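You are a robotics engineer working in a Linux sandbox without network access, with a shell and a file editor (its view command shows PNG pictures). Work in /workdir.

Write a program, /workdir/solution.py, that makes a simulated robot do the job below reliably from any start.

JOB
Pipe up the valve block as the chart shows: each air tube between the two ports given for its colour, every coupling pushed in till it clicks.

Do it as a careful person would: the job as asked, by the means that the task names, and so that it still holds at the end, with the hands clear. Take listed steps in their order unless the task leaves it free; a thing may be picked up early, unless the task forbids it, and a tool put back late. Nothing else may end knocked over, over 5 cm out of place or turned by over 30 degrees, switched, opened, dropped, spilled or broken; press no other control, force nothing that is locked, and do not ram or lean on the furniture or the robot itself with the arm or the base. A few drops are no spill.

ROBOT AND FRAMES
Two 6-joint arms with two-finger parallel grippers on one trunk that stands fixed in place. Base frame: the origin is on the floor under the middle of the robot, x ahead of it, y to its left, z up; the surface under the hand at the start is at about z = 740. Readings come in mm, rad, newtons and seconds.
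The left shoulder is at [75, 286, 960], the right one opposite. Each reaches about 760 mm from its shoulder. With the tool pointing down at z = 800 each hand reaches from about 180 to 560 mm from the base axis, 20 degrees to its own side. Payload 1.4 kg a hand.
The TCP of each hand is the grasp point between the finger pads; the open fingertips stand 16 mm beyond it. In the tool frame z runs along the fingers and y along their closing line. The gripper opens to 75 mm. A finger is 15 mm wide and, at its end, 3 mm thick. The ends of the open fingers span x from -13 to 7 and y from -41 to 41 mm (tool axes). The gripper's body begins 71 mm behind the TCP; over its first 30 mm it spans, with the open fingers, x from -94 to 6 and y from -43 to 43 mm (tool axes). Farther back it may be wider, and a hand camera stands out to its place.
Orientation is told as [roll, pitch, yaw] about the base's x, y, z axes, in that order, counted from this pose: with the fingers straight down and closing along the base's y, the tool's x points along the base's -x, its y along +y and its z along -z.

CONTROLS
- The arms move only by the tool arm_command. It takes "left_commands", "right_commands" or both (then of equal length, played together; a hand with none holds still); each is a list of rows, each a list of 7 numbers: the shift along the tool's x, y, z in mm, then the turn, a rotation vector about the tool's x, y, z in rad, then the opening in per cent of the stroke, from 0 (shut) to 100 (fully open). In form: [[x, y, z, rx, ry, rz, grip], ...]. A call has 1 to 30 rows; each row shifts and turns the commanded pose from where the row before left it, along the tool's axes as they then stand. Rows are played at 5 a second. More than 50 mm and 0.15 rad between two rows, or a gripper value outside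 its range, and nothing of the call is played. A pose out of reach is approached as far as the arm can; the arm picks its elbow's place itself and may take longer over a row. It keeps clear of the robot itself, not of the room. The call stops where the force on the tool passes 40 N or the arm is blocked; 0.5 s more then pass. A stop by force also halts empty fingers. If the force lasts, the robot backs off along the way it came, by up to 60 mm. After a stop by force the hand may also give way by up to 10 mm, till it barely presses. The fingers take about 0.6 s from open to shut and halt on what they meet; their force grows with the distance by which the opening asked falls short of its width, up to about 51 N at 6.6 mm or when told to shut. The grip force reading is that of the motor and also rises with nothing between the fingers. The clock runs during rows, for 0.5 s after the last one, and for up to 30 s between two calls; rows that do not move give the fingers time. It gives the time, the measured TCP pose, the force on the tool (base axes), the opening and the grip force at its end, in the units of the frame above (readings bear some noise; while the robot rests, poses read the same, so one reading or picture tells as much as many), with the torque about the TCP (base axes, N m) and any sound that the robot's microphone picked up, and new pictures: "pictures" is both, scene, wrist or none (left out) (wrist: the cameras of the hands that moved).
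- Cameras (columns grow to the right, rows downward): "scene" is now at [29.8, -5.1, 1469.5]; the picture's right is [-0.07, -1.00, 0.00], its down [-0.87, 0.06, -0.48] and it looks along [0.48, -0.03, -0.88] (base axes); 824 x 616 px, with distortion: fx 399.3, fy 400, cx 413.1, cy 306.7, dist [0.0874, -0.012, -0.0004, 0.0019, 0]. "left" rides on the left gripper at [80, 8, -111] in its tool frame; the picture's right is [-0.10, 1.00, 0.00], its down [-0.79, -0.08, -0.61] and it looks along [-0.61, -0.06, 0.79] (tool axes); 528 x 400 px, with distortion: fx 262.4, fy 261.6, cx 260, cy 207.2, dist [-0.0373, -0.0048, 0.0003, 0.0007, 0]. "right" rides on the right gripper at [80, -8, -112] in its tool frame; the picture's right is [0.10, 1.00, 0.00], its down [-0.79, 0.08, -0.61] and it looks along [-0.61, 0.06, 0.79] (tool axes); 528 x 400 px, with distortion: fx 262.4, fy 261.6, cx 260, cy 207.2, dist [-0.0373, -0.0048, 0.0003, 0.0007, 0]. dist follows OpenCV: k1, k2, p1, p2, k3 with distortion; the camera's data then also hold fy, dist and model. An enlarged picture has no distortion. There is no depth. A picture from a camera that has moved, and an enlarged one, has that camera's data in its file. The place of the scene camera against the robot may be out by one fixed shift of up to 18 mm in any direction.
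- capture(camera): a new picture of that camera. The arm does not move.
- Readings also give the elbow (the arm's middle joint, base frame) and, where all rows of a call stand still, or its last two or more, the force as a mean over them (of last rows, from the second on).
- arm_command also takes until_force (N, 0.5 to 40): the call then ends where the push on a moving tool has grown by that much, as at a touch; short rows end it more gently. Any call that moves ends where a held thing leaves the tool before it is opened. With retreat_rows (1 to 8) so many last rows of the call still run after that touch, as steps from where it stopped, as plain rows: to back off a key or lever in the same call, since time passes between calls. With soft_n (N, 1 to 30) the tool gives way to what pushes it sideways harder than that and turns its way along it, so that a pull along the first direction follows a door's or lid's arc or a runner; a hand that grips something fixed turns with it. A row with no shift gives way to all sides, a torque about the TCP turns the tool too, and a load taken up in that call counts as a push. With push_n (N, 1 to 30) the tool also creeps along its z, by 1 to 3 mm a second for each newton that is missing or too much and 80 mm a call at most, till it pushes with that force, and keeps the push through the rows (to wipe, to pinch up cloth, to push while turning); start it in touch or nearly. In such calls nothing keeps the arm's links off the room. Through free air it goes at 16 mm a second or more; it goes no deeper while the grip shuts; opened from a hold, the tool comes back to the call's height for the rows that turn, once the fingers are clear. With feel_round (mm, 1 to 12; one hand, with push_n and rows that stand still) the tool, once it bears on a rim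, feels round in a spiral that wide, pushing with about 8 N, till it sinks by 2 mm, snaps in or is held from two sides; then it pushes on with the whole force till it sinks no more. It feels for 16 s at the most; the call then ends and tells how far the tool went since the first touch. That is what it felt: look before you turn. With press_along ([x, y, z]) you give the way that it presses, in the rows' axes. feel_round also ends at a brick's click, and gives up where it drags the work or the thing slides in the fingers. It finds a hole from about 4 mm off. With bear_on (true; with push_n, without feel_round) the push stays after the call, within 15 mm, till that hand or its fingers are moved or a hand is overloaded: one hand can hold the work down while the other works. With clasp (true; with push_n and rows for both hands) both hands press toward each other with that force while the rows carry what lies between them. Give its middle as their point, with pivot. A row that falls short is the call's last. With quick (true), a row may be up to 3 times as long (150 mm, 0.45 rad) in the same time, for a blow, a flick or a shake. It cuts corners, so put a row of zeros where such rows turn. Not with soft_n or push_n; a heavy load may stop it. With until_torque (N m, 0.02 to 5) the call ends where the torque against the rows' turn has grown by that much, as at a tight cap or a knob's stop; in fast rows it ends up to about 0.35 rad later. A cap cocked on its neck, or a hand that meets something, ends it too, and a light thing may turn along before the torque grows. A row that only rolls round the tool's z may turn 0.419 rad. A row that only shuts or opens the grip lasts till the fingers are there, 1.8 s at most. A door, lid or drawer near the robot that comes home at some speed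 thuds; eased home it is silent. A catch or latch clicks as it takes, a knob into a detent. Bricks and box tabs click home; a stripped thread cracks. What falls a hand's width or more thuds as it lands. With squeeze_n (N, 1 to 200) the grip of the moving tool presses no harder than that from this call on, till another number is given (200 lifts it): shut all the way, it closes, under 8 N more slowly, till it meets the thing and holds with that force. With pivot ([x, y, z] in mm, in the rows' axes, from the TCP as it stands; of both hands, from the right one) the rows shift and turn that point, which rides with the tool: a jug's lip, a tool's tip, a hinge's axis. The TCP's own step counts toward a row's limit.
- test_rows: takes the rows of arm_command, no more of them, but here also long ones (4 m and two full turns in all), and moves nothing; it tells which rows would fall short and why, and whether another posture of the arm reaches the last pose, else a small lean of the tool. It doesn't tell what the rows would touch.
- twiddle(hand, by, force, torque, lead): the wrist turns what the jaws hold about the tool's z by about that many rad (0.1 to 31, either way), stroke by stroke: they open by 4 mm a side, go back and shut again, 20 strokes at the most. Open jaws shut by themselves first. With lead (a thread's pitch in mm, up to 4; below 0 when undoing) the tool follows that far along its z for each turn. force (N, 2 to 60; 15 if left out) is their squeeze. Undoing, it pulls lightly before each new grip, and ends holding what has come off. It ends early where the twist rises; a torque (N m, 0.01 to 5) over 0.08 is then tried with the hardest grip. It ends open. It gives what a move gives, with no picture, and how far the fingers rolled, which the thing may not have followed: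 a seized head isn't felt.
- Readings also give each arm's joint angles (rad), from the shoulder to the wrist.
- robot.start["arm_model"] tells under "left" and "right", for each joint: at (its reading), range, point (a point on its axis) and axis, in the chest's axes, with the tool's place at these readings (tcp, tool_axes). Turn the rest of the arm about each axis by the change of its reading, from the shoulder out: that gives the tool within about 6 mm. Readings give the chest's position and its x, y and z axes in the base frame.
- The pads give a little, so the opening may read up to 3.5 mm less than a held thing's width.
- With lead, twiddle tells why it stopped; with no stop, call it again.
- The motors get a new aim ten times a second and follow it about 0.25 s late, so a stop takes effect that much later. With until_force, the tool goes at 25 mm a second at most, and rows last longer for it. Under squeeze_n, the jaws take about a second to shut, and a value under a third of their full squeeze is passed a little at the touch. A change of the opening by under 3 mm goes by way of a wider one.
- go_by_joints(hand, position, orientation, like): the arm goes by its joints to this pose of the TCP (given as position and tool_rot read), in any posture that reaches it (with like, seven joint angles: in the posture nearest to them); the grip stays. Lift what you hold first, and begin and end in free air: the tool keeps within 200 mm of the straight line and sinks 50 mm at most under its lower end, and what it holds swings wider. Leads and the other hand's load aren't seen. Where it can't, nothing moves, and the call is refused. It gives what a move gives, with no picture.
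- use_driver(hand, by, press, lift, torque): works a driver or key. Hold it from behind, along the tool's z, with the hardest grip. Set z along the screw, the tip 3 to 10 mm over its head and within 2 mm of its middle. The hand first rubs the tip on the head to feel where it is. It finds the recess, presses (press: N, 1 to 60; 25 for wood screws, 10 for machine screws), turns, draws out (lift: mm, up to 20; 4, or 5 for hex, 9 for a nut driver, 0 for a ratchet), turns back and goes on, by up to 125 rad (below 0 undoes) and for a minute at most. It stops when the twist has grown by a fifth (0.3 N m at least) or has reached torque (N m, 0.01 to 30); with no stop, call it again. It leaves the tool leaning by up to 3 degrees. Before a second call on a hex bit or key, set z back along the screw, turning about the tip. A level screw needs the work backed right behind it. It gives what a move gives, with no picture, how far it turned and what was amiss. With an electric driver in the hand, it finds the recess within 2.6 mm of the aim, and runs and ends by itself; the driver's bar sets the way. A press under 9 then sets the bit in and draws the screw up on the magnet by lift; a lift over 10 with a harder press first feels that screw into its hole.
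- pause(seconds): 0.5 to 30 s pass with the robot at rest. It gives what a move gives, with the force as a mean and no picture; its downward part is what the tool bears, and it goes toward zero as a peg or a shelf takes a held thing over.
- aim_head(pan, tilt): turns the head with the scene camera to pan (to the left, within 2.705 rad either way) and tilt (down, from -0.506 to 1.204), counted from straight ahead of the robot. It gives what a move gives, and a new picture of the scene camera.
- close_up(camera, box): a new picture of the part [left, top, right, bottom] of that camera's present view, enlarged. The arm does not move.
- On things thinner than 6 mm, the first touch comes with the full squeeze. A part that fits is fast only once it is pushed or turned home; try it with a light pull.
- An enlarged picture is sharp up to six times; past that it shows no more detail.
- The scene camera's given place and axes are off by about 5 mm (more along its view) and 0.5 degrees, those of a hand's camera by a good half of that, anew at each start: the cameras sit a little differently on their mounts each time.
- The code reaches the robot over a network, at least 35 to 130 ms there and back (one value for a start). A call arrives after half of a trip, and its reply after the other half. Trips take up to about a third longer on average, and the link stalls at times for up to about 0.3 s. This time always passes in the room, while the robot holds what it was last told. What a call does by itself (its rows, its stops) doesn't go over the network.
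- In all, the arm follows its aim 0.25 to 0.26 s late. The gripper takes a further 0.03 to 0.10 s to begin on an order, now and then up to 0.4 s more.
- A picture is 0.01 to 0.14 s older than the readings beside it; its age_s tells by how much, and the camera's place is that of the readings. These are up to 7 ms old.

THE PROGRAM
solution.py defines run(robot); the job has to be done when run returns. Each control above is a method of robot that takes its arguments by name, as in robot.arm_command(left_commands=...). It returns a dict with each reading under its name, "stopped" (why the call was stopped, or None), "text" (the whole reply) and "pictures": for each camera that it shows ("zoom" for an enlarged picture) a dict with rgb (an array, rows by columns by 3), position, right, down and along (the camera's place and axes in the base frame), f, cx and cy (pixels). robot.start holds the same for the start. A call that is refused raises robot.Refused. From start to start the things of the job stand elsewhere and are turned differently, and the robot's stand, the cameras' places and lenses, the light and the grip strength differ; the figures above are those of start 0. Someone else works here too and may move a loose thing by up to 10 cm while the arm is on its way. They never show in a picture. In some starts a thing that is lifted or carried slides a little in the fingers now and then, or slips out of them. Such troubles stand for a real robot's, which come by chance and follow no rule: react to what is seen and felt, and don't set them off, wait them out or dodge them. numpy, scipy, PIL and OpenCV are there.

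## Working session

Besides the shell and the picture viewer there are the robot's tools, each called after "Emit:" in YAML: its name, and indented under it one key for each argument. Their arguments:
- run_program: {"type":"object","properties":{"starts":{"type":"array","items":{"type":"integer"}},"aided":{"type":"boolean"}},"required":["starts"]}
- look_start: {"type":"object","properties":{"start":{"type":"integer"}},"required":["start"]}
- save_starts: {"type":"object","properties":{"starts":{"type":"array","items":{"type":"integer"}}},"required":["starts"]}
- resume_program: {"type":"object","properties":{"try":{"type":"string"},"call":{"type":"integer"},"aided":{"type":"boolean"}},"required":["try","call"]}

Start 0 reads:
clock: 0.0
left_position: [263.2, 74.6, 1005.0]
left_tool_rot: [-0.002, -0.003, -0.002]
left_ft_force: [-0.4, -0.2, 0.2]
left_moment: [0.0, -0.01, -0.01]
left_finger_gap: 74.9
left_gripper_force: 0.1
left_joint angles: [0.74, 0.241, 0.0, 1.456, 1.442, 1.571, 0.738]
left_elbow: [120.9, 244.1, 1215.9]
right_position: [319.0, -232.2, 1004.5]
right_tool_rot: [0.005, 0.002, -0.002]
right_ft_force: [0.7, -0.1, -0.7]
right_moment: [0.03, -0.02, 0.01]
right_finger_gap: 74.9
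right_gripper_force: 0.1
right_joint angles: [0.218, 0.15, 0.0, 1.567, 1.426, 1.566, 0.22]
right_elbow: [118.1, -287.0, 1220.9]
chest position: [-0.0, 0.1, 959.8]
chest axes: [[1.0, -0.0004, 0.0], [0.0004, 1.0, 0.0], [0.0, 0.0, 1.0]]
head pan, tilt: [-0.066, 1.065]
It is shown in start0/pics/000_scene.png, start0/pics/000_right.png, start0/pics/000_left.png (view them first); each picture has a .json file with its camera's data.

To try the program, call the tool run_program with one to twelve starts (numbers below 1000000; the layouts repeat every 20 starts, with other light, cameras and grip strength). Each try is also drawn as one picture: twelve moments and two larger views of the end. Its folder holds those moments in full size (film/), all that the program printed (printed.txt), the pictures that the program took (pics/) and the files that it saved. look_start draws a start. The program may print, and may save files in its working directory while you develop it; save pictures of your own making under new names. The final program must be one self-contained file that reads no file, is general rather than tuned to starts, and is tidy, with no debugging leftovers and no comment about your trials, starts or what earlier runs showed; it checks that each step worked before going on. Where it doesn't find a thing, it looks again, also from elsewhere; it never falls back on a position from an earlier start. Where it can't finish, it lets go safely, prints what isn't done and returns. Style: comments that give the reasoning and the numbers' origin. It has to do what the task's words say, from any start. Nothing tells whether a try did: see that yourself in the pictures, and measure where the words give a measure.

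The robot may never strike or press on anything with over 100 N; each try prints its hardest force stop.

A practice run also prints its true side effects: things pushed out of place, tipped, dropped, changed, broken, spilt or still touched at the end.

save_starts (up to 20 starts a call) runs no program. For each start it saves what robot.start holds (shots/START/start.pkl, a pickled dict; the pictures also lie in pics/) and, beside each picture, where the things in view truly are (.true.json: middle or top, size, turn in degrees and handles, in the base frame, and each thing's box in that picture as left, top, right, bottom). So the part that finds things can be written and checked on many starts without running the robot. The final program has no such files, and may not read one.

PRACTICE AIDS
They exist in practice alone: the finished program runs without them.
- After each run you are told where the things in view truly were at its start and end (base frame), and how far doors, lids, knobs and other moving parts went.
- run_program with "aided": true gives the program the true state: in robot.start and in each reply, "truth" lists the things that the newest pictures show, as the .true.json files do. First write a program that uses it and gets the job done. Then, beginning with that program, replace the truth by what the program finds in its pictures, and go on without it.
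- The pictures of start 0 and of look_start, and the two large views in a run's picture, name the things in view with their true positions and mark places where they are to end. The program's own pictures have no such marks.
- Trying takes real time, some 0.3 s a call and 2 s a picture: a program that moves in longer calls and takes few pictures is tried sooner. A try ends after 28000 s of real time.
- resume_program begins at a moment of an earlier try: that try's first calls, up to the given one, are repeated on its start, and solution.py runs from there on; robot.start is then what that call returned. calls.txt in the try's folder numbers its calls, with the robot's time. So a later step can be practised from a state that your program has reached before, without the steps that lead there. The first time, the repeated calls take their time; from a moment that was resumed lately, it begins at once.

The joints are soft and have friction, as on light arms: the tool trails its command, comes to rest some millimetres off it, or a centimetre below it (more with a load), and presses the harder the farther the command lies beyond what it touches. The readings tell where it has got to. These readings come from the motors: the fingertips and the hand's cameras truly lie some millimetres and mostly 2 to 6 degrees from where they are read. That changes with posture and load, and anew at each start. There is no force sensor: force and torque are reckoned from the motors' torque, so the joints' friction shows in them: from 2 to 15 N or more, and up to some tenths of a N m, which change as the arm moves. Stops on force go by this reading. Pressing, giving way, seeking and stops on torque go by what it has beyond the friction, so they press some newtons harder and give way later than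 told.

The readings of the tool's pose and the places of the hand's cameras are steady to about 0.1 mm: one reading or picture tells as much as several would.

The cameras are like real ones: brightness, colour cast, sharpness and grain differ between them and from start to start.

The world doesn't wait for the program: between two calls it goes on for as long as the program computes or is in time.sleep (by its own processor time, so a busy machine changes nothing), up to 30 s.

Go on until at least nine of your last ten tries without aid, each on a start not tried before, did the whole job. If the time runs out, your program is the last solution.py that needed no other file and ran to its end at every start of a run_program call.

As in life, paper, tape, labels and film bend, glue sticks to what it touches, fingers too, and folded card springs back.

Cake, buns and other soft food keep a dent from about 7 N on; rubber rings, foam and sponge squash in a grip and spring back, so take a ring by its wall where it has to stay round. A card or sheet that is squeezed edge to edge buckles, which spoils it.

```bash
cd /workdir; ls -laR . | head -50; cat start0/pics/*.json; nproc; free -g
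```

```text
.:
total 16
drwxr-xr-x  4 agent agent 4096 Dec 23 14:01 .
drwxr-xr-x 22 root  root  4096 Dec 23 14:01 ..
drwxr-xr-x  2 agent agent 4096 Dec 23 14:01 pics
drwxr-xr-x  3 agent agent 4096 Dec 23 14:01 start0

./pics:
total 8
drwxr-xr-x 2 agent agent 4096 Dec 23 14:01 .
drwxr-xr-x 4 agent agent 4096 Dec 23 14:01 ..

./start0:
total 12
drwxr-xr-x 3 agent agent 4096 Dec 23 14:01 .
drwxr-xr-x 4 agent agent 4096 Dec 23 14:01 ..
drwxr-xr-x 2 agent agent 4096 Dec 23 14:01 pics

./start0/pics:
total 1348
drwxr-xr-x 2 agent agent   4096 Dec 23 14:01 .
drwxr-xr-x 3 agent agent   4096 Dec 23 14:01 ..
-rw-r--r-- 1 agent agent    274 Jan  1  1970 000_left.json
-rw-r--r-- 1 agent agent 255508 Jan  1  1970 000_left.png
-rw-r--r-- 1 agent agent    274 Jan  1  1970 000_right.json
-rw-r--r-- 1 agent agent 319122 Jan  1  1970 000_right.png
-rw-r--r-- 1 agent agent    270 Jan  1  1970 000_scene.json
-rw-r--r-- 1 agent agent 781416 Jan  1  1970 000_scene.png
{"position": [182.1, 82.9, 1116.3], "right": [0.1002, 0.9949, -0.0032], "down": [0.7844, -0.077, 0.6155], "along": [0.6121, -0.0643, -0.7881], "f": 262.4, "cx": 260.0, "cy": 207.2, "fy": 261.6, "dist": [-0.0373, -0.0048, 0.0003, 0.0007, 0], "model": "radial", "age_s": 0.05}{"position": [238.8, -240.3, 1115.8], "right": [-0.0947, 0.9956, 0.004], "down": [0.7879, 0.0725, 0.6115], "along": [0.6085, 0.061, -0.7912], "f": 262.4, "cx": 260.0, "cy": 207.2, "fy": 261.6, "dist": [-0.0373, -0.0048, 0.0003, 0.0007, 0], "model": "radial", "age_s": 0.044}{"position": [29.8, -5.1, 1469.5], "right": [-0.0674, -0.9977, 0.0], "down": [-0.873, 0.059, -0.4842], "along": [0.4831, -0.0326, -0.875], "f": 399.3, "cx": 413.1, "cy": 306.7, "fy": 400.0, "dist": [0.0874, -0.012, -0.0004, 0.0019, 0], "model": "radial", "age_s": 0.039}2
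               total        used        free      shared  buff/cache   available
Mem:               3           0           3           0           0           3
Swap:              0           0           0
```

View /workdir/start0/pics/000_scene.png

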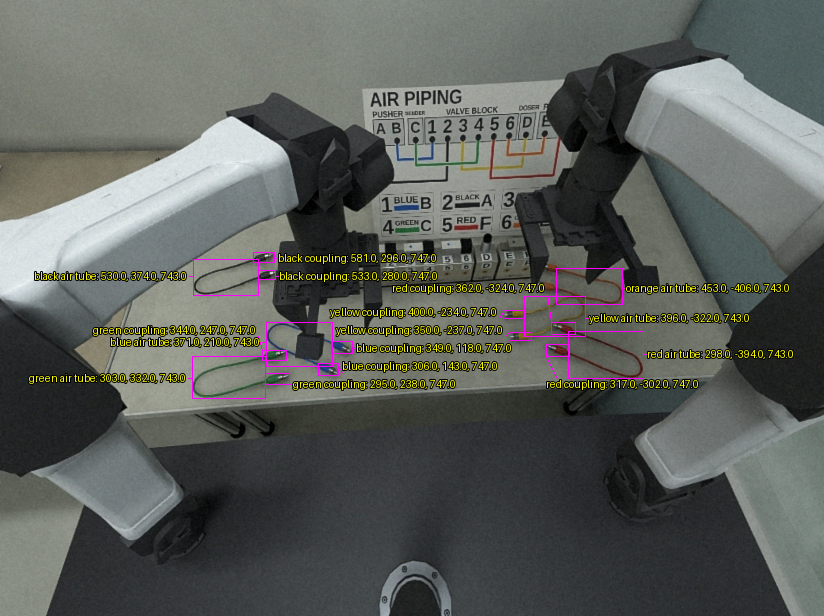

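View /workdir/start0/pics/000_right.png

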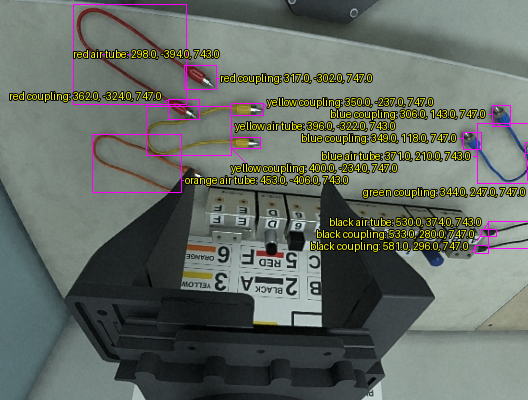

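View /workdir/start0/pics/000_left.png

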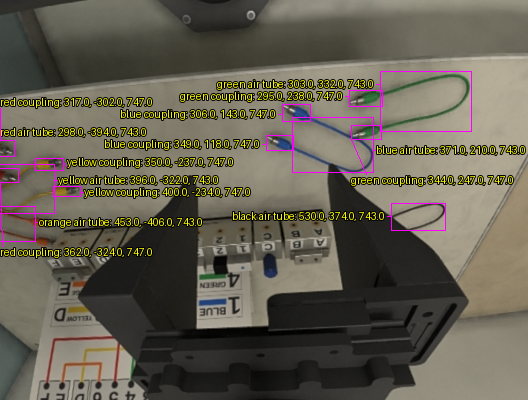

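Emit:
save_starts:
  starts: [0,1,2,3,4,5,6,7,8,9]

```text
shots/0: start.pkl, pics/000_scene.true.json, pics/000_right.true.json, pics/000_left.true.json
shots/1: start.pkl, pics/000_scene.true.json, pics/000_right.true.json, pics/000_left.true.json
shots/2: start.pkl, pics/000_scene.true.json, pics/000_right.true.json, pics/000_left.true.json
shots/3: start.pkl, pics/000_scene.true.json, pics/000_right.true.json, pics/000_left.true.json
shots/4: start.pkl, pics/000_scene.true.json, pics/000_right.true.json, pics/000_left.true.json
shots/5: start.pkl, pics/000_scene.true.json, pics/000_right.true.json, pics/000_left.true.json
shots/6: start.pkl, pics/000_scene.true.json, pics/000_right.true.json, pics/000_left.true.json
shots/7: start.pkl, pics/000_scene.true.json, pics/000_right.true.json, pics/000_left.true.json
shots/8: start.pkl, pics/000_scene.true.json, pics/000_right.true.json, pics/000_left.true.json
shots/9: start.pkl, pics/000_scene.true.json, pics/000_right.true.json, pics/000_left.true.json
```

Emit:
save_starts:
  starts: [10,11,12,13,14,15,16,17,18,19]

```text
shots/10: start.pkl, pics/000_scene.true.json, pics/000_right.true.json, pics/000_left.true.json
shots/11: start.pkl, pics/000_scene.true.json, pics/000_right.true.json, pics/000_left.true.json
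shots/12: start.pkl, pics/000_scene.true.json, pics/000_right.true.json, pics/000_left.true.json
shots/13: start.pkl, pics/000_scene.true.json, pics/000_right.true.json, pics/000_left.true.json
shots/14: start.pkl, pics/000_scene.true.json, pics/000_right.true.json, pics/000_left.true.json
shots/15: start.pkl, pics/000_scene.true.json, pics/000_right.true.json, pics/000_left.true.json
shots/16: start.pkl, pics/000_scene.true.json, pics/000_right.true.json, pics/000_left.true.json
shots/17: start.pkl, pics/000_scene.true.json, pics/000_right.true.json, pics/000_left.true.json
shots/18: start.pkl, pics/000_scene.true.json, pics/000_right.true.json, pics/000_left.true.json
shots/19: start.pkl, pics/000_scene.true.json, pics/000_right.true.json, pics/000_left.true.json
```

```bash
cd /workdir; ls -R shots/0; cat shots/0/pics/000_scene.true.json; echo; python3 -c "
import pickle
d=pickle.load(open('shots/0/start.pkl','rb'))
for k,v in d.items():
    if k!='pictures': print(k,repr(v))
for k,v in d['pictures'].items(): print(k,{a:b for a,b in v.items() if a!='rgb'})
"; python3 -V; pip list 2>/dev/null; which gcc g++ cc
```

```text
shots/0:
pics
start.pkl

shots/0/pics:
000_left.json
000_left.png
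000_left.true.json
000_right.json
000_right.png
000_right.true.json
000_scene.json
000_scene.png
000_scene.true.json
{"time_s": 0.0, "things": [{"name": "blue air tube", "centre": [371.0, 210.0, 743.0], "corners": [[359.0, 137.0, 747.0], [412.0, 253.0, 742.0], [381.0, 266.0, 742.0], [316.0, 161.0, 747.0]], "top_z": 747.0, "box": [266, 322, 332, 366]}, {"name": "blue coupling", "centre": [306.0, 143.0, 747.0], "size": [14.0, 14.0, 44.0], "yaw": 151.0, "tilt": 90, "foot_top_z": [740.0, 754.0], "box": [318, 363, 338, 375]}, {"name": "blue coupling", "centre": [349.0, 118.0, 747.0], "size": [14.0, 14.0, 44.0], "yaw": 151.0, "tilt": 90, "foot_top_z": [740.0, 754.0], "box": [331, 341, 352, 353]}, {"name": "black air tube", "centre": [530.0, 374.0, 743.0], "corners": [[527.0, 300.0, 747.0], [575.0, 315.0, 747.0], [531.0, 430.0, 742.0], [499.0, 418.0, 742.0]], "top_z": 747.0, "box": [193, 259, 258, 295]}, {"name": "black coupling", "centre": [533.0, 280.0, 747.0], "size": [14.0, 14.0, 44.0], "yaw": -162.0, "tilt": 90, "foot_top_z": [740.0, 754.0], "box": [258, 270, 275, 279]}, {"name": "black coupling", "centre": [581.0, 296.0, 747.0], "size": [14.0, 14.0, 44.0], "yaw": -162.0, "tilt": 90, "foot_top_z": [740.0, 754.0], "box": [253, 252, 274, 262]}, {"name": "yellow air tube", "centre": [396.0, -322.0, 743.0], "corners": [[401.0, -379.0, 742.0], [433.0, -370.0, 742.0], [401.0, -255.0, 747.0], [351.0, -257.0, 747.0]], "top_z": 747.0, "box": [524, 296, 585, 336]}, {"name": "yellow coupling", "centre": [350.0, -237.0, 747.0], "size": [14.0, 14.0, 44.0], "yaw": 3.0, "tilt": 90, "foot_top_z": [740.0, 754.0], "box": [509, 332, 531, 340]}, {"name": "yellow coupling", "centre": [400.0, -234.0, 747.0], "size": [14.0, 14.0, 44.0], "yaw": 3.0, "tilt": 90, "foot_top_z": [740.0, 754.0], "box":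 [503, 310, 525, 318]}, {"name": "green air tube", "centre": [303.0, 332.0, 743.0], "corners": [[291.0, 258.0, 747.0], [340.0, 268.0, 747.0], [310.0, 387.0, 742.0], [279.0, 382.0, 742.0]], "top_z": 747.0, "box": [192, 356, 265, 398]}, {"name": "green coupling", "centre": [295.0, 238.0, 747.0], "size": [14.0, 14.0, 44.0], "yaw": -169.0, "tilt": 90, "foot_top_z": [740.0, 754.0], "box": [265, 373, 289, 384]}, {"name": "green coupling", "centre": [344.0, 247.0, 747.0], "size": [14.0, 14.0, 44.0], "yaw": -169.0, "tilt": 90, "foot_top_z": [740.0, 754.0], "box": [262, 350, 286, 360]}, {"name": "red air tube", "centre": [298.0, -394.0, 743.0], "corners": [[290.0, -448.0, 742.0], [352.0, -343.0, 747.0], [308.0, -320.0, 747.0], [258.0, -434.0, 742.0]], "top_z": 747.0, "box": [568, 331, 643, 378]}, {"name": "red coupling", "centre": [317.0, -302.0, 747.0], "size": [14.0, 14.0, 44.0], "yaw": -27.0, "tilt": 90, "foot_top_z": [740.0, 754.0], "box": [546, 344, 569, 356]}, {"name": "red coupling", "centre": [362.0, -324.0, 747.0], "size": [14.0, 14.0, 44.0], "yaw": -27.0, "tilt": 90, "foot_top_z": [740.0, 754.0], "box": [551, 322, 575, 334]}, {"name": "orange air tube", "centre": [453.0, -406.0, 743.0], "corners": [[451.0, -465.0, 742.0], [501.0, -350.0, 747.0], [455.0, -332.0, 747.0], [417.0, -449.0, 742.0]], "top_z": 747.0, "box": [556, 268, 622, 304]}]}
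stopped None
text 'clock: 0.0\nleft_position: [263.2, 74.6, 1005.0]\nleft_tool_rot: [-0.002, -0.003, -0.002]\nleft_ft_force: [-0.4, -0.2, 0.2]\nleft_moment: [0.0, -0.01, -0.01]\nleft_finger_gap: 74.9\nleft_gripper_force: 0.1\nleft_joint angles: [0.74, 0.241, 0.0, 1.456, 1.442, 1.571, 0.738]\nleft_elbow: [120.9, 244.1, 1215.9]\nright_position: [319.0, -232.2, 1004.5]\nright_tool_rot: [0.005, 0.002, -0.002]\nright_ft_force: [0.7, -0.1, -0.7]\nright_moment: [0.03, -0.02, 0.01]\nright_finger_gap: 74.9\nright_gripper_force: 0.1\nright_joint angles: [0.218, 0.15, 0.0, 1.567, 1.426, 1.566, 0.22]\nright_elbow: [118.1, -287.0, 1220.9]\nchest position: [-0.0, 0.1, 959.8]\nchest axes: [[1.0, -0.0004, 0.0], [0.0004, 1.0, 0.0], [0.0, 0.0, 1.0]]\nhead pan, tilt: [-0.066, 1.065]'
clock 0.0
left_position [263.2, 74.6, 1005.0]
left_tool_rot [-0.002, -0.003, -0.002]
left_ft_force [-0.4, -0.2, 0.2]
left_moment [0.0, -0.01, -0.01]
left_finger_gap 74.9
left_gripper_force 0.1
left_joint angles [0.74, 0.241, 0.0, 1.456, 1.442, 1.571, 0.738]
left_elbow [120.9, 244.1, 1215.9]
right_position [319.0, -232.2, 1004.5]
right_tool_rot [0.005, 0.002, -0.002]
right_ft_force [0.7, -0.1, -0.7]
right_moment [0.03, -0.02, 0.01]
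right_finger_gap 74.9
right_gripper_force 0.1
right_joint angles [0.218, 0.15, 0.0, 1.567, 1.426, 1.566, 0.22]
right_elbow [118.1, -287.0, 1220.9]
chest position [-0.0, 0.1, 959.8]
chest axes [[1.0, -0.0004, 0.0], [0.0004, 1.0, 0.0], [0.0, 0.0, 1.0]]
head pan, tilt [-0.066, 1.065]
arm_model {'left': {'at': [0.74019, 0.24033, 0.0, 1.45578, 1.44094, 1.57149, 0.73827], 'range': [[-2.58309, 3.01942], [-1.53589, 2.05949], [0.0, 0.0], [0.03491, 3.05433], [-1.53589, 1.53589], [0.03491, 3.10669], [-2.05949, 2.05949]], 'point': [[60.0, 300.0, -40.9], [74.8, 286.5, 0.0], [74.8, 286.5, 0.0], [121.1, 244.1, 256.4], [306.2, 75.1, 285.3], [335.6, 48.3, 211.5], [306.6, 74.8, 176.0]], 'axis': [[0.0, 0.0, -1.0], [0.6744, 0.7384, 0.0], [0.0, 0.0, 0.0], [0.6744, 0.7384, 0.0], [0.6744, 0.7384, 0.0], [0.7384, -0.6744, 0.0045], [-0.0038, 0.0026, 1.0]], 'slides': [False, False, False, False, False, False, False], 'tcp': [263.1, 74.6, 44.9], 'tool_axes': [[-1.0, 0.0019, -0.0038], [0.0019, 1.0, -0.0026], [0.0038, -0.0026, -1.0]]}, 'right': {'at': [0.21764, 0.14992, 0.0, 1.56696, 1.42506, 1.56573, 0.21956], 'range': [[-2.58309, 3.01942], [-1.53589, 2.05949], [0.0, 0.0], [0.03491, 3.05433], [-1.53589, 1.53589], [0.03491, 3.10669], [-2.05949, 2.05949]], 'point': [[60.0, -300.0, -40.9], [79.5, -295.7, 0.0], [79.5, -295.7, 0.0], [118.0, -287.1, 261.0], [363.2, -232.9, 284.8], [401.8, -224.4, 210.8], [363.1, -232.8, 175.5]], 'axis': [[0.0, 0.0, 1.0], [-0.2159, 0.9764, 0.0], [0.0, 0.0, 0.0], [-0.2159, 0.9764, 0.0], [-0.2159, 0.9764, 0.0], [-0.9764, -0.2159, 0.0002], [-0.0013, 0.0049, -1.0]], 'slides': [False, False, False, False, False, False, False], 'tcp': [319.0, -232.1, 44.5], 'tool_axes': [[-1.0, 0.0019, 0.0013], [0.0019, 1.0, 0.0049], [-0.0013, 0.0049, -1.0]]}}
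scene {'position': array([  29.8,   -5.1, 1469.5]), 'right': array([-0.0674, -0.9977,  0.    ]), 'down': array([-0.873 ,  0.059 , -0.4842]), 'along': array([ 0.4831, -0.0326, -0.875 ]), 'f': 399.3, 'cx': 413.1, 'cy': 306.7, 'fy': 400.0, 'dist': array([ 0.0874, -0.012 , -0.0004,  0.0019,  0.    ]), 'model': 'radial', 'age_s': 0.039}
right {'position': array([ 238.8, -240.3, 1115.8]), 'right': array([-0.0947,  0.9956,  0.004 ]), 'down': array([0.7879, 0.0725, 0.6115]), 'along': array([ 0.6085,  0.061 , -0.7912]), 'f': 262.4, 'cx': 260.0, 'cy': 207.2, 'fy': 261.6, 'dist': array([-0.0373, -0.0048,  0.0003,  0.0007,  0.    ]), 'model': 'radial', 'age_s': 0.044}
left {'position': array([ 182.1,   82.9, 1116.3]), 'right': array([ 0.1002,  0.9949, -0.0032]), 'down': array([ 0.7844, -0.077 ,  0.6155]), 'along': array([ 0.6121, -0.0643, -0.7881]), 'f': 262.4, 'cx': 260.0, 'cy': 207.2, 'fy': 261.6, 'dist': array([-0.0373, -0.0048,  0.0003,  0.0007,  0.    ]), 'model': 'radial', 'age_s': 0.05}
Python 3.13.15which: no gcc in (/usr/local/sbin:/usr/local/bin:/usr/sbin:/usr/bin:/sbin:/bin)
which: no g++ in (/usr/local/sbin:/usr/local/bin:/usr/sbin:/usr/bin:/sbin:/bin)
which: no cc in (/usr/local/sbin:/usr/local/bin:/usr/sbin:/usr/bin:/sbin:/bin)
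```

```bash
cd /workdir; python3 -c "
import cv2,numpy as np,scipy,PIL
print(cv2.__version__,np.__version__,scipy.__version__,PIL.__version__)
for k in range(2):
    ims=[cv2.imread(f'shots/{i}/pics/000_scene.png')[40:460,130:730] for i in range(k*9+1,k*9+10)]
    cv2.imwrite(f'/tmp/m{k}.png',np.vstack([np.hstack(ims[j*3:j*3+3]) for j in range(3)]))
import json,pickle
for i in range(20):
    d=pickle.load(open(f'shots/{i}/start.pkl','rb'))
    T={}
    for c in ['scene','left','right']:
        for t in json.load(open(f'shots/{i}/pics/000_{c}.true.json'))['things']:
            T[(t['name'],tuple(t.get('centre',t.get('top',[]))))]=t
    print(i,d['left_position'],d['right_position'],d['chest position'],d['head pan, tilt'])
    print('   ',[(k[0][:3],[int(x) for x in k[1]]) for k in sorted(T) if 'coupling' in k[0]])
    print('   ',[T[k] for k in sorted(T) if 'coupling' not in k[0] and 'tube' not in k[0]])
"; fc-list | head
```

```text
4.12.0 2.3.5 1.16.1 12.3.0
0 [263.2, 74.6, 1005.0] [319.0, -232.2, 1004.5] [-0.0, 0.1, 959.8] [-0.066, 1.065]
    [('bla', [533, 280, 747]), ('bla', [581, 296, 747]), ('blu', [306, 143, 747]), ('blu', [349, 118, 747]), ('gre', [295, 238, 747]), ('gre', [344, 247, 747]), ('red', [317, -302, 747]), ('red', [362, -324, 747]), ('yel', [350, -237, 747]), ('yel', [400, -234, 747])]
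    []
1 [279.5, 437.1, 1003.8] [238.9, -485.8, 1032.3] [-0.0, 0.1, 959.8] [0.049, 1.127]
    [('bla', [625, 275, 747]), ('bla', [673, 289, 747]), ('blu', [438, 290, 747]), ('blu', [487, 298, 747]), ('gre', [374, 169, 747]), ('gre', [423, 179, 747]), ('red', [323, -204, 747]), ('red', [372, -217, 747]), ('yel', [431, -340, 747]), ('yel', [481, -338, 747])]
    []
2 [308.9, 124.2, 1004.7] [248.5, -478.1, 1003.6] [0.1, 0.1, 959.8] [-0.016, 0.981]
    [('blu', [490, 321, 747]), ('blu', [540, 323, 747]), ('gre', [404, 227, 747]), ('gre', [453, 217, 747]), ('ora', [576, -313, 747]), ('ora', [626, -314, 747]), ('red', [345, -241, 747]), ('red', [395, -243, 747]), ('yel', [467, -233, 747]), ('yel', [515, -219, 747])]
    []
3 [269.0, 50.7, 1004.8] [299.1, -148.1, 1004.4] [-0.1, 0.0, 960.1] [-0.099, 1.052]
    [('bla', [518, 219, 747]), ('bla', [566, 204, 747]), ('blu', [328, 186, 747]), ('blu', [368, 156, 747]), ('gre', [295, 283, 747]), ('gre', [335, 253, 747]), ('red', [345, -375, 747]), ('red', [394, -370, 747]), ('yel', [375, -247, 747]), ('yel', [418, -273, 747])]
    []
4 [254.8, 94.0, 1004.8] [253.0, -475.6, 1003.6] [-0.1, 0.1, 960.0] [0.024, 0.852]
    [('bla', [564, 323, 747]), ('bla', [613, 312, 747]), ('blu', [486, 282, 747]), ('gre', [370, 341, 747]), ('gre', [414, 318, 747]), ('ora', [595, -266, 747]), ('red', [424, -155, 747]), ('red', [474, -159, 747]), ('yel', [469, -253, 747]), ('yel', [518, -244, 747])]
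    []
5 [285.1, 429.0, 1003.8] [327.0, -221.8, 1004.5] [-0.1, -0.1, 959.9] [-0.258, 1.117]
    [('bla', [590, 271, 747]), ('bla', [637, 288, 747]), ('blu', [329, 175, 747]), ('blu', [367, 187, 747]), ('gre', [419, 196, 747]), ('gre', [465, 215, 747]), ('red', [327, -340, 747]), ('red', [377, -350, 747]), ('yel', [380, -212, 747]), ('yel', [430, -220, 747])]
    []
6 [287.6, 426.2, 1002.5] [329.3, -217.6, 1004.4] [-0.1, -0.1, 960.0] [-0.101, 1.084]
    [('bla', [547, 282, 747]), ('bla', [592, 305, 747]), ('blu', [435, 213, 747]), ('blu', [485, 213, 747]), ('gre', [301, 158, 747]), ('gre', [347, 139, 747]), ('red', [317, -365, 747]), ('red', [365, -355, 747]), ('yel', [411, -244, 747]), ('yel', [459, -260, 747])]
    []
7 [288.6, 418.1, 1004.6] [224.6, -498.9, 1023.9] [0.1, -0.1, 960.0] [-0.197, 1.127]
    [('bla', [586, 222, 747]), ('bla', [632, 239, 747]), ('blu', [363, 131, 747]), ('blu', [411, 116, 747]), ('gre', [467, 212, 747]), ('gre', [505, 244, 747]), ('red', [411, -363, 747]), ('red', [460, -368, 747]), ('yel', [336, -259, 747]), ('yel', [381, -280, 747])]
    []
8 [269.5, 38.6, 1003.8] [286.5, -168.2, 1003.9] [0.0, 0.0, 960.0] [-0.201, 1.061]
    [('bla', [415, 125, 747]), ('bla', [464, 131, 747]), ('blu', [311, 141, 747]), ('blu', [361, 143, 747]), ('gre', [297, 221, 747]), ('gre', [347, 217, 747]), ('red', [282, -353, 747]), ('red', [330, -368, 747]), ('yel', [381, -241, 747]), ('yel', [431, -233, 747])]
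    []
9 [258.6, 84.4, 1004.6] [297.5, -146.7, 1004.8] [0.1, 0.0, 959.9] [0.115, 1.044]
    [('bla', [646, 303, 747]), ('bla', [696, 300, 747]), ('blu', [315, 243, 747]), ('blu', [358, 269, 747]), ('gre', [348, 360, 747]), ('gre', [396, 374, 747]), ('red', [283, -127, 747]), ('red', [331, -116, 747]), ('yel', [432, -219, 747]), ('yel', [472, -249, 747])]
    []
10 [254.2, 469.0, 999.0] [264.6, -455.9, 1002.6] [-0.1, 0.0, 960.1] [0.145, 1.121]
    [('bla', [527, 412, 747]), ('bla', [572, 390, 747]), ('blu', [426, 282, 747]), ('blu', [471, 261, 747]), ('gre', [403, 408, 747]), ('gre', [452, 416, 747]), ('red', [337, -232, 747]), ('red', [383, -250, 747]), ('yel', [428, -259, 747]), ('yel', [476, -243, 747])]
    []
11 [306.0, 131.3, 1004.9] [254.1, -473.3, 1004.1] [-0.1, -0.1, 960.0] [-0.127, 1.035]
    [('blu', [400, 172, 747]), ('blu', [449, 177, 747]), ('gre', [352, 258, 747]), ('gre', [400, 242, 747]), ('ora', [492, -270, 747]), ('ora', [542, -263, 747]), ('red', [347, -338, 747]), ('red', [394, -320, 747]), ('yel', [378, -203, 747]), ('yel', [421, -228, 747])]
    []
12 [270.3, 41.0, 1005.0] [223.3, -505.7, 1004.2] [0.0, -0.1, 960.1] [-0.07, 1.03]
    [('bla', [468, 231, 747]), ('bla', [522, 230, 747]), ('blu', [385, 176, 747]), ('blu', [434, 167, 747]), ('gre', [337, 294, 747]), ('gre', [382, 272, 747]), ('red', [345, -390, 747]), ('red', [395, -388, 747]), ('yel', [435, -305, 747]), ('yel', [483, -320, 747])]
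    []
13 [266.2, 62.8, 1004.8] [309.7, -244.7, 1004.3] [-0.1, -0.1, 959.8] [-0.068, 1.045]
    [('bla', [601, 251, 747]), ('bla', [651, 253, 747]), ('blu', [427, 237, 747]), ('blu', [474, 220, 747]), ('gre', [312, 296, 747]), ('gre', [359, 280, 747]), ('red', [356, -264, 747]), ('red', [398, -290, 747]), ('yel', [439, -383, 747]), ('yel', [487, -397, 747])]
    []
14 [255.1, 472.5, 1026.2] [260.5, -81.8, 1004.1] [-0.1, 0.0, 960.1] [0.08, 1.033]
    [('bla', [556, 356, 747]), ('bla', [605, 349, 747]), ('blu', [367, 278, 747]), ('blu', [417, 282, 747]), ('gre', [453, 333, 747]), ('gre', [502, 341, 747]), ('red', [404, -237, 747]), ('red', [454, -232, 747]), ('yel', [357, -132, 747]), ('yel', [407, -138, 747])]
    []
15 [304.1, 139.4, 1004.3] [264.8, -456.0, 1002.9] [0.1, 0.2, 959.9] [0.065, 0.888]
    [('bla', [525, 351, 747]), ('bla', [575, 351, 747]), ('blu', [439, 314, 747]), ('blu', [480, 342, 747]), ('gre', [324, 342, 747]), ('gre', [373, 330, 747]), ('red', [293, -183, 747]), ('red', [339, -165, 747]), ('yel', [403, -133, 747]), ('yel', [443, -164, 747])]
    []
16 [264.3, 70.7, 1004.8] [320.0, -231.3, 1004.6] [0.1, -0.0, 959.9] [-0.033, 1.035]
    [('bla', [494, 224, 747]), ('bla', [537, 248, 747]), ('blu', [351, 159, 747]), ('blu', [400, 156, 747]), ('gre', [288, 274, 747]), ('gre', [338, 278, 747]), ('red', [364, -317, 747]), ('red', [414, -313, 747]), ('yel', [368, -218, 747]), ('yel', [412, -195, 747])]
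    []
17 [273.4, 451.4, 1002.9] [250.6, -476.8, 1003.9] [0.1, -0.1, 960.1] [-0.023, 0.998]
    [('bla', [596, 324, 747]), ('bla', [644, 309, 747]), ('blu', [478, 285, 747]), ('blu', [526, 290, 747]), ('gre', [378, 289, 747]), ('gre', [422, 277, 747]), ('red', [382, -311, 747]), ('red', [431, -302, 747]), ('yel', [426, -190, 747]), ('yel', [472, -208, 747])]
    []
18 [289.6, 422.3, 1002.9] [314.8, -236.9, 1004.6] [-0.0, -0.0, 959.8] [-0.077, 1.068]
    [('bla', [550, 271, 747]), ('bla', [598, 285, 747]), ('blu', [425, 180, 747]), ('blu', [465, 149, 747]), ('gre', [352, 242, 747]), ('gre', [397, 264, 747]), ('red', [349, -325, 747]), ('red', [395, -307, 747]), ('yel', [479, -361, 748]), ('yel', [523, -369, 747])]
    []
19 [276.0, 441.9, 1003.1] [245.3, -481.7, 1003.9] [0.1, 0.1, 959.9] [0.07, 1.068]
    [('bla', [515, 291, 747]), ('bla', [564, 287, 747]), ('blu', [421, 180, 747]), ('blu', [467, 197, 747]), ('gre', [364, 333, 747]), ('gre', [414, 331, 747]), ('red', [310, -271, 747]), ('red', [350, -301, 747]), ('yel', [419, -320, 747]), ('yel', [468, -313, 747])]
    []bash: fc-list: command not found
```

View /tmp/m0.png

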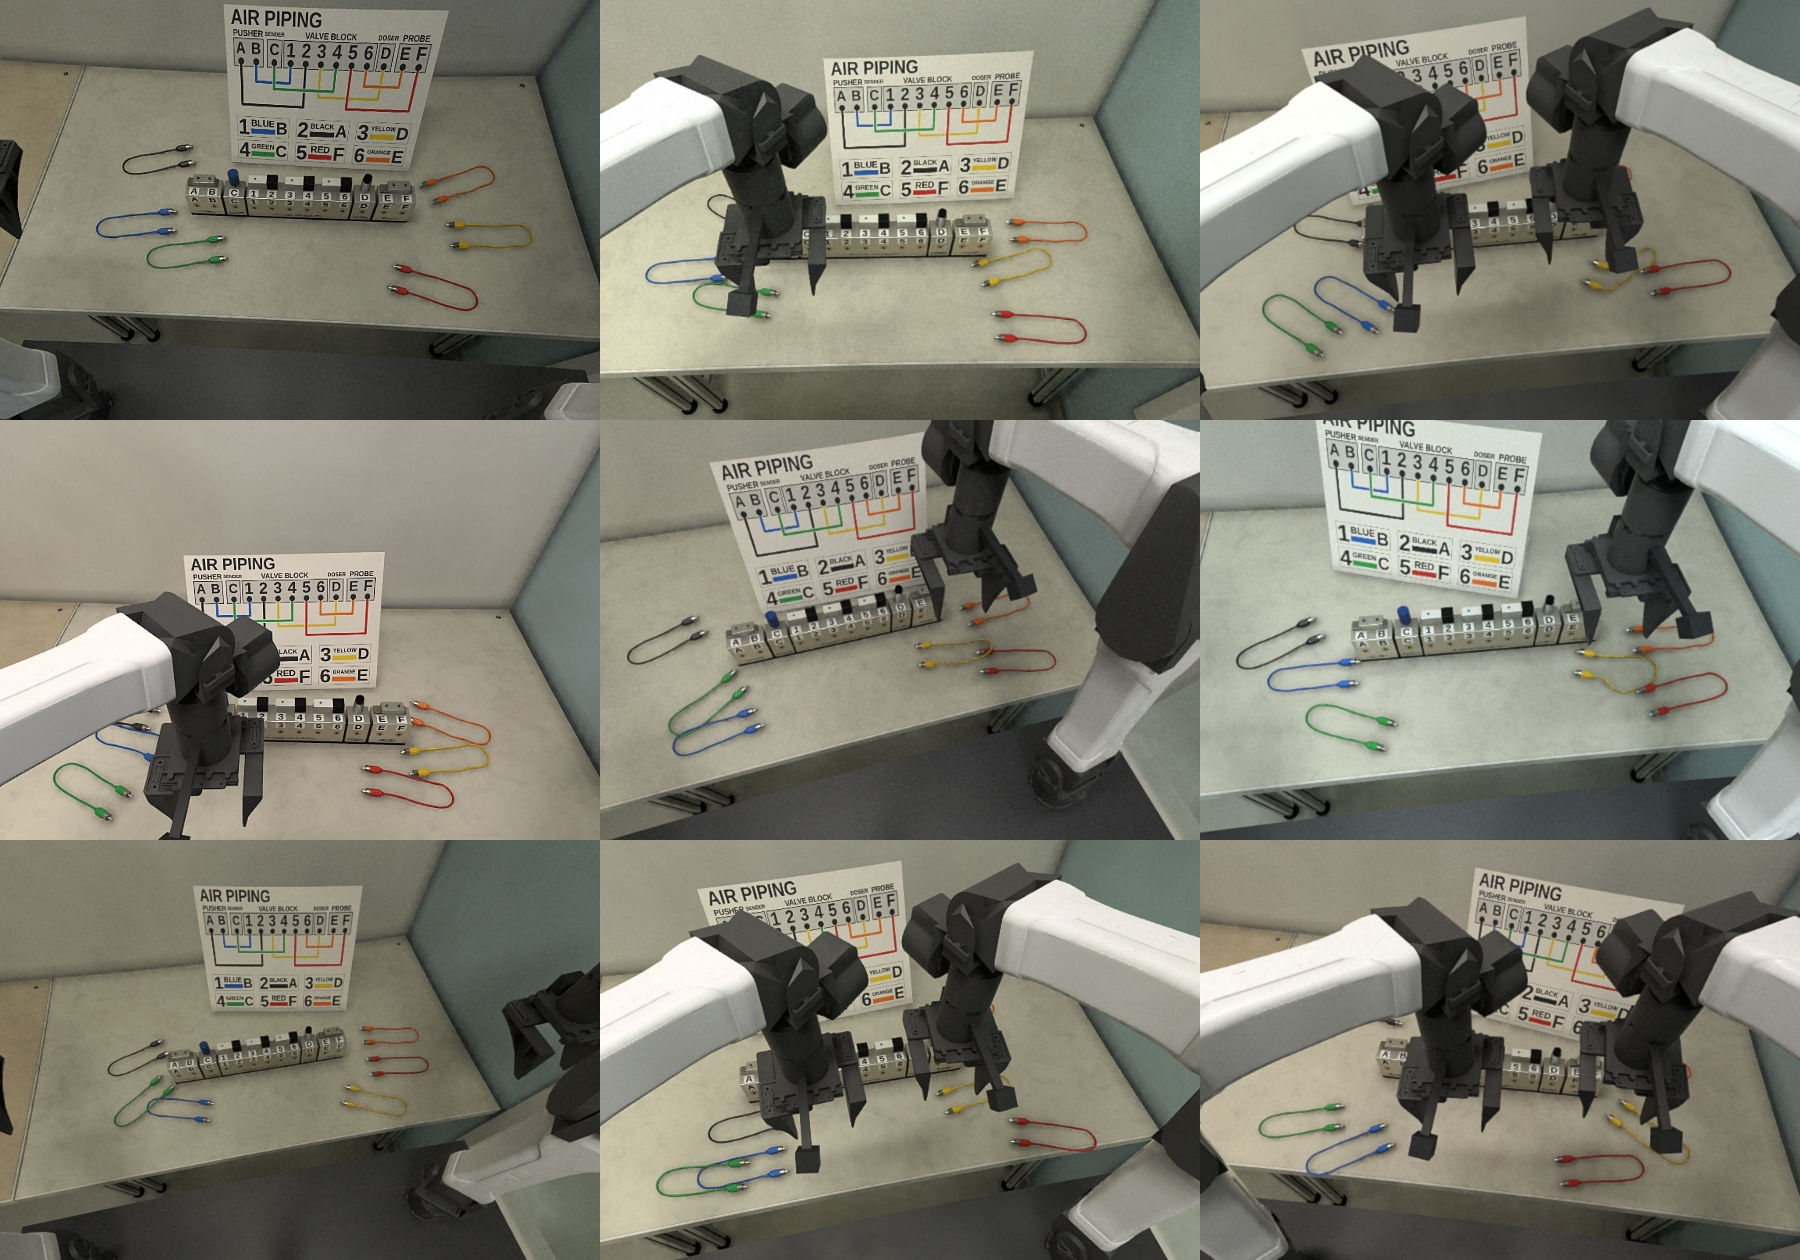

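View /tmp/m1.png

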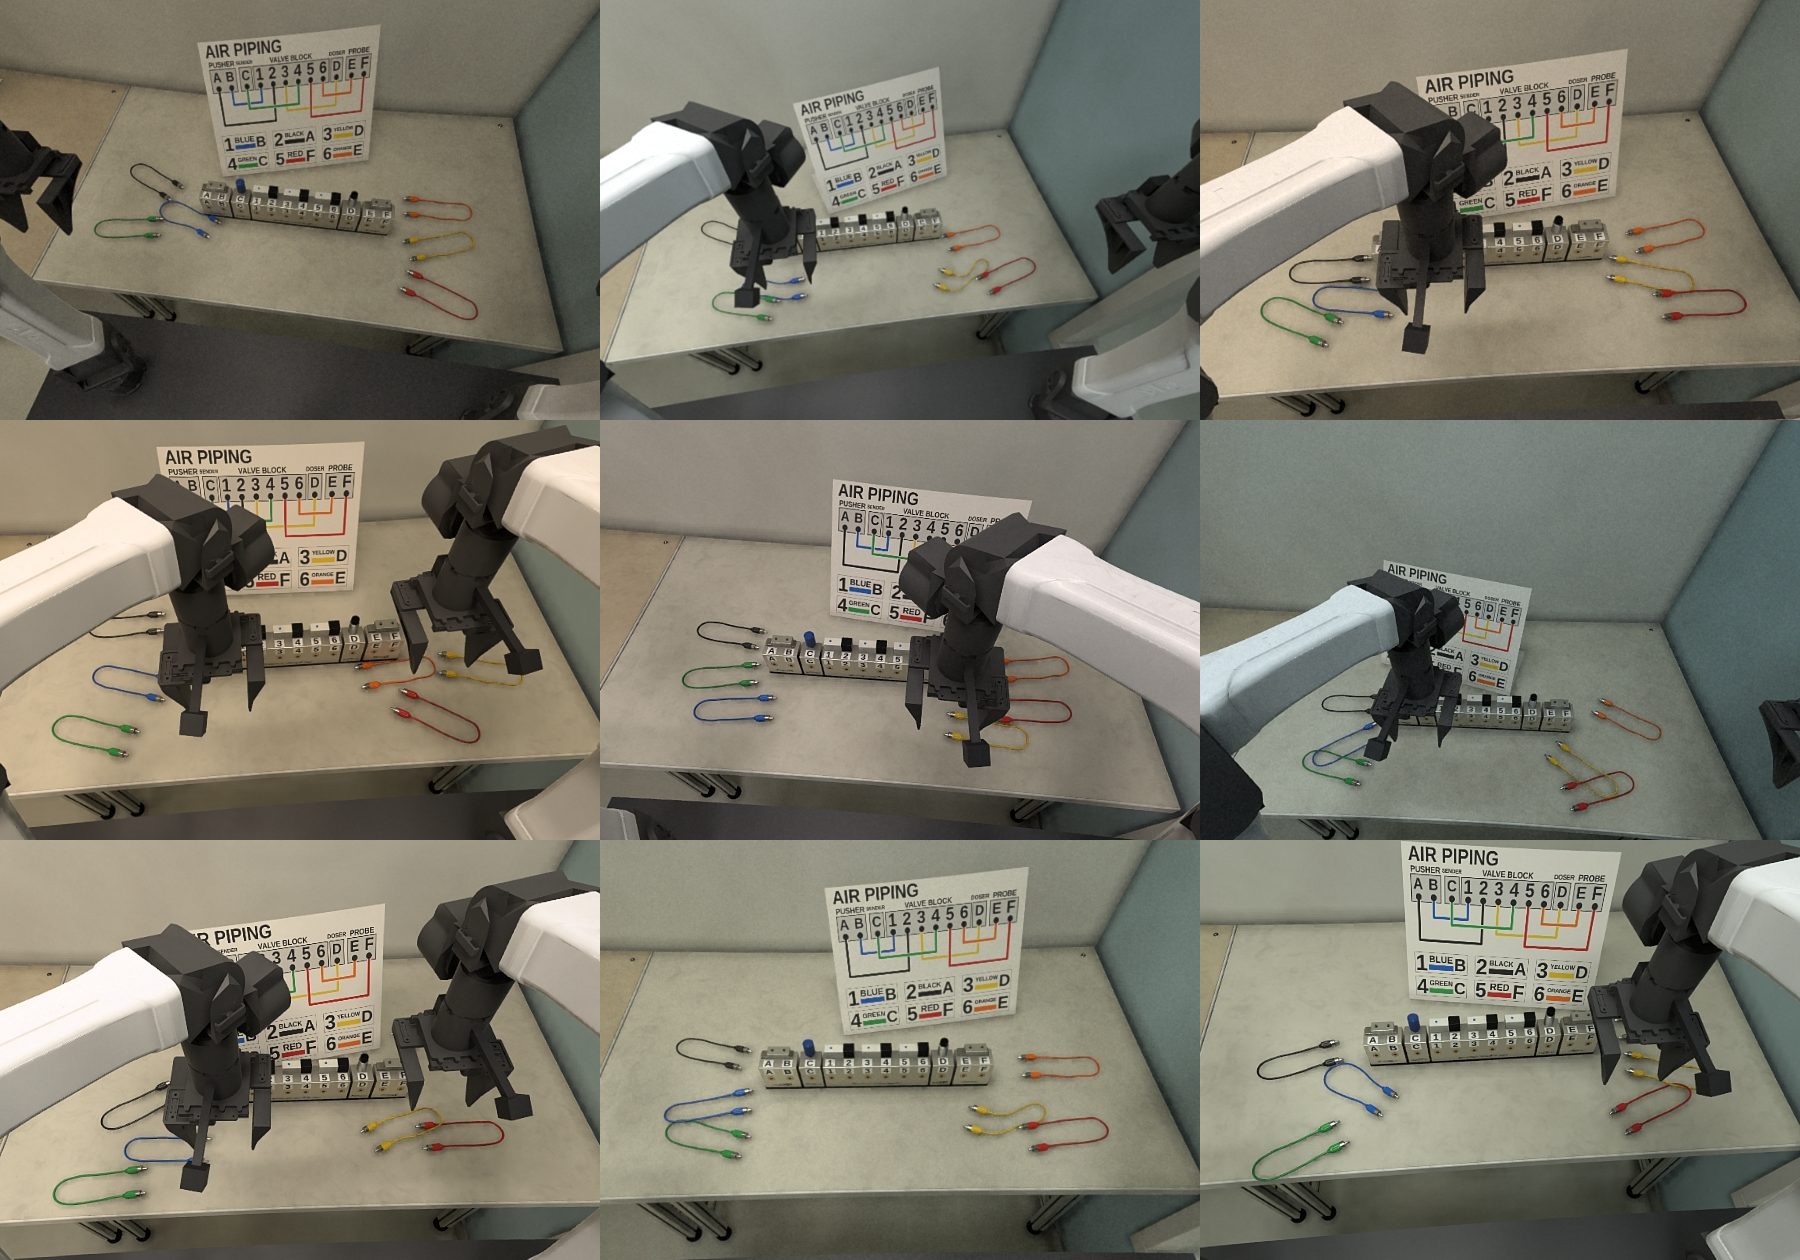

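Emit:
look_start:
  start: 1

```text
clock: 0.0
left_position: [279.5, 437.1, 1003.8]
left_tool_rot: [0.014, 0.002, 0.0]
left_ft_force: [-0.5, 0.0, 0.4]
left_moment: [-0.02, 0.03, 0.01]
left_finger_gap: 75.0
left_gripper_force: 0.0
left_joint angles: [-0.473, 0.093, 0.0, 1.635, 1.41, 1.583, -0.473]
left_elbow: [100.1, 320.0, 1223.0]
right_position: [238.9, -485.8, 1032.3]
right_tool_rot: [-0.014, 0.002, -0.002]
right_ft_force: [0.0, 0.2, -0.1]
right_moment: [0.0, -0.01, -0.01]
right_finger_gap: 75.0
right_gripper_force: 0.1
right_joint angles: [-0.688, 0.08, 0.0, 1.534, 1.52, 1.581, -0.686]
right_elbow: [92.0, -326.0, 1223.0]
chest position: [-0.0, 0.1, 959.8]
chest axes: [[1.0, -0.0004, 0.0], [0.0004, 1.0, 0.0], [0.0, 0.0, 1.0]]
head pan, tilt: [0.049, 1.127]
pictures: runs/003_start1/pics/000_scene.png, runs/003_start1/pics/000_right.png, runs/003_start1/pics/000_left.png
```

```bash
cd /workdir; cat > solution.py <<'EOF'
import numpy as np, pickle
def run(robot):
    print(robot.start.get('truth'))
    for b in ([305,190,445,295],[430,190,570,295],[340,30,590,220],[215,175,375,315],[505,195,675,355]):
        r=robot.close_up(camera='scene',box=b)
        print(r['text']); print({k:v for k,v in r['pictures']['zoom'].items() if k!='rgb'}, r['pictures']['zoom']['rgb'].shape)
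    print(r.keys(), r.get('truth'))
    r=robot.arm_command(left_commands=[[0,0,0,0,0,0,0]]*5,right_commands=[[0,0,0,0,0,0,19]]*5,pictures='wrist')
    print(r['text'])
    r=robot.test_rows(left_commands=[[-100,0,250,0,0,0,0],[0,0,0,0,0,1.57,0],[-300,0,0,0,0,0,0]])
    print(r)
    print([x for x in dir(robot) if not x.startswith('_')])
EOF
```

```text
(no output)
```

Emit:
run_program:
  starts: [1]
  aided: true

```text
start 1: the program ran to its end; ended at 3 s after 7 calls; force stops 0; side effects: none; picture: runs/004_start1/film.png
truly, at the start (base frame, mm): blue air tube middle [449.0, 384.0, 743.0]; blue coupling middle [438.0, 290.0, 747.0], turned -172.0 degrees; blue coupling middle [487.0, 298.0, 747.0], turned -172.0 degrees; black air tube middle [625.0, 369.0, 743.0]; black coupling middle [625.0, 275.0, 747.0], turned -164.0 degrees; black coupling middle [673.0, 289.0, 747.0], turned -164.0 degrees; yellow air tube middle [461.0, -430.0, 743.0]; yellow coupling middle [431.0, -340.0, 747.0], turned 3.0 degrees; yellow coupling middle [481.0, -338.0, 747.0], turned 3.0 degrees; green air tube middle [382.0, 263.0, 743.0]; green coupling middle [374.0, 169.0, 747.0], turned -169.0 degrees; green coupling middle [423.0, 179.0, 747.0], turned -169.0 degrees; red air tube middle [324.0, -298.0, 743.0]; red coupling middle [323.0, -204.0, 747.0], turned -14.0 degrees; red coupling middle [372.0, -217.0, 747.0], turned -14.0 degrees; orange air tube middle [605.0, -384.0, 743.0]
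truly, at the end (base frame, mm): blue air tube middle [449.0, 384.0, 743.0]; blue coupling middle [438.0, 290.0, 747.0], turned -172.0 degrees; blue coupling middle [487.0, 298.0, 747.0], turned -172.0 degrees; black air tube middle [625.0, 369.0, 743.0]; black coupling middle [625.0, 275.0, 747.0], turned -164.0 degrees; black coupling middle [673.0, 289.0, 747.0], turned -164.0 degrees; yellow air tube middle [461.0, -430.0, 743.0]; yellow coupling middle [431.0, -340.0, 747.0], turned 3.0 degrees; yellow coupling middle [481.0, -338.0, 747.0], turned 3.0 degrees; green air tube middle [382.0, 263.0, 743.0]; green coupling middle [374.0, 169.0, 747.0], turned -169.0 degrees; green coupling middle [423.0, 179.0, 747.0], turned -169.0 degrees; red air tube middle [324.0, -298.0, 743.0]; red coupling middle [323.0, -204.0, 747.0], turned -14.0 degrees; red coupling middle [372.0, -217.0, 747.0], turned -14.0 degrees; orange air tube middle [605.0, -384.0, 743.0]
84.0, 318.0, 747.0], [455.0, 442.0, 742.0], [423.0, 434.0, 742.0]], 'top_z': 747.0}, {'name': 'blue coupling', 'centre': [438.0, 290.0, 747.0], 'size': [14.0, 14.0, 44.0], 'yaw': -172.0, 'tilt': 90, 'foot_top_z': [740.0, 754.0]}, {'name': 'blue coupling', 'centre': [487.0, 298.0, 747.0], 'size': [14.0, 14.0, 44.0], 'yaw': -172.0, 'tilt': 90, 'foot_top_z': [740.0, 754.0]}, {'name': 'black air tube', 'centre': [625.0, 369.0, 743.0], 'corners': [[619.0, 295.0, 747.0], [667.0, 309.0, 747.0], [626.0, 425.0, 742.0], [596.0, 417.0, 742.0]], 'top_z': 747.0}, {'name': 'black coupling', 'centre': [625.0, 275.0, 747.0], 'size': [14.0, 14.0, 44.0], 'yaw': -164.0, 'tilt': 90, 'foot_top_z': [740.0, 754.0]}, {'name': 'black coupling', 'centre': [673.0, 289.0, 747.0], 'size': [14.0, 14.0, 44.0], 'yaw': -164.0, 'tilt': 90, 'foot_top_z':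 [740.0, 754.0]}, {'name': 'yellow air tube', 'centre': [461.0, -430.0, 743.0], 'corners': [[445.0, -483.0, 742.0], [483.0, -484.0, 742.0], [482.0, -359.0, 747.0], [432.0, -361.0, 747.0]], 'top_z': 747.0}, {'name': 'yellow coupling', 'centre': [431.0, -340.0, 747.0], 'size': [14.0, 14.0, 44.0], 'yaw': 3.0, 'tilt': 90, 'foot_top_z': [740.0, 754.0]}, {'name': 'yellow coupling', 'centre': [481.0, -338.0, 747.0], 'size': [14.0, 14.0, 44.0], 'yaw': 3.0, 'tilt': 90, 'foot_top_z': [740.0, 754.0]}, {'name': 'green air tube', 'centre': [382.0, 263.0, 743.0], 'corners': [[370.0, 189.0, 747.0], [419.0, 199.0, 747.0], [388.0, 318.0, 742.0], [358.0, 313.0, 742.0]], 'top_z': 747.0}, {'name': 'green coupling', 'centre': [374.0, 169.0, 747.0], 'size': [14.0, 14.0, 44.0], 'yaw': -169.0, 'tilt': 90, 'foot_top_z': [740.0, 754.0]}, {'name': 'green coupling', 'centre': [423.0, 179.0, 747.0], 'size': [14.0, 14.0, 44.0], 'yaw': -169.0, 'tilt': 90, 'foot_top_z': [740.0, 754.0]}, {'name': 'red air tube', 'centre': [324.0, -298.0, 743.0], 'corners': [[328.0, -353.0, 742.0], [366.0, -237.0, 747.0], [318.0, -224.0, 747.0], [293.0, -346.0, 742.0]], 'top_z': 747.0}, {'name': 'red coupling', 'centre': [323.0, -204.0, 747.0], 'size': [14.0, 14.0, 44.0], 'yaw': -14.0, 'tilt': 90, 'foot_top_z': [740.0, 754.0]}, {'name': 'red coupling', 'centre': [372.0, -217.0, 747.0], 'size': [14.0, 14.0, 44.0], 'yaw': -14.0, 'tilt': 90, 'foot_top_z': [740.0, 754.0]}, {'name': 'orange air tube', 'centre': [605.0, -384.0, 743.0], 'corners': [[609.0, -440.0, 742.0], [644.0, -427.0, 742.0], [599.0, -310.0, 747.0], [553.0, -330.0, 747.0]], 'top_z': 747.0}], 'pictures': {}}
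['Refused', 'start']
```

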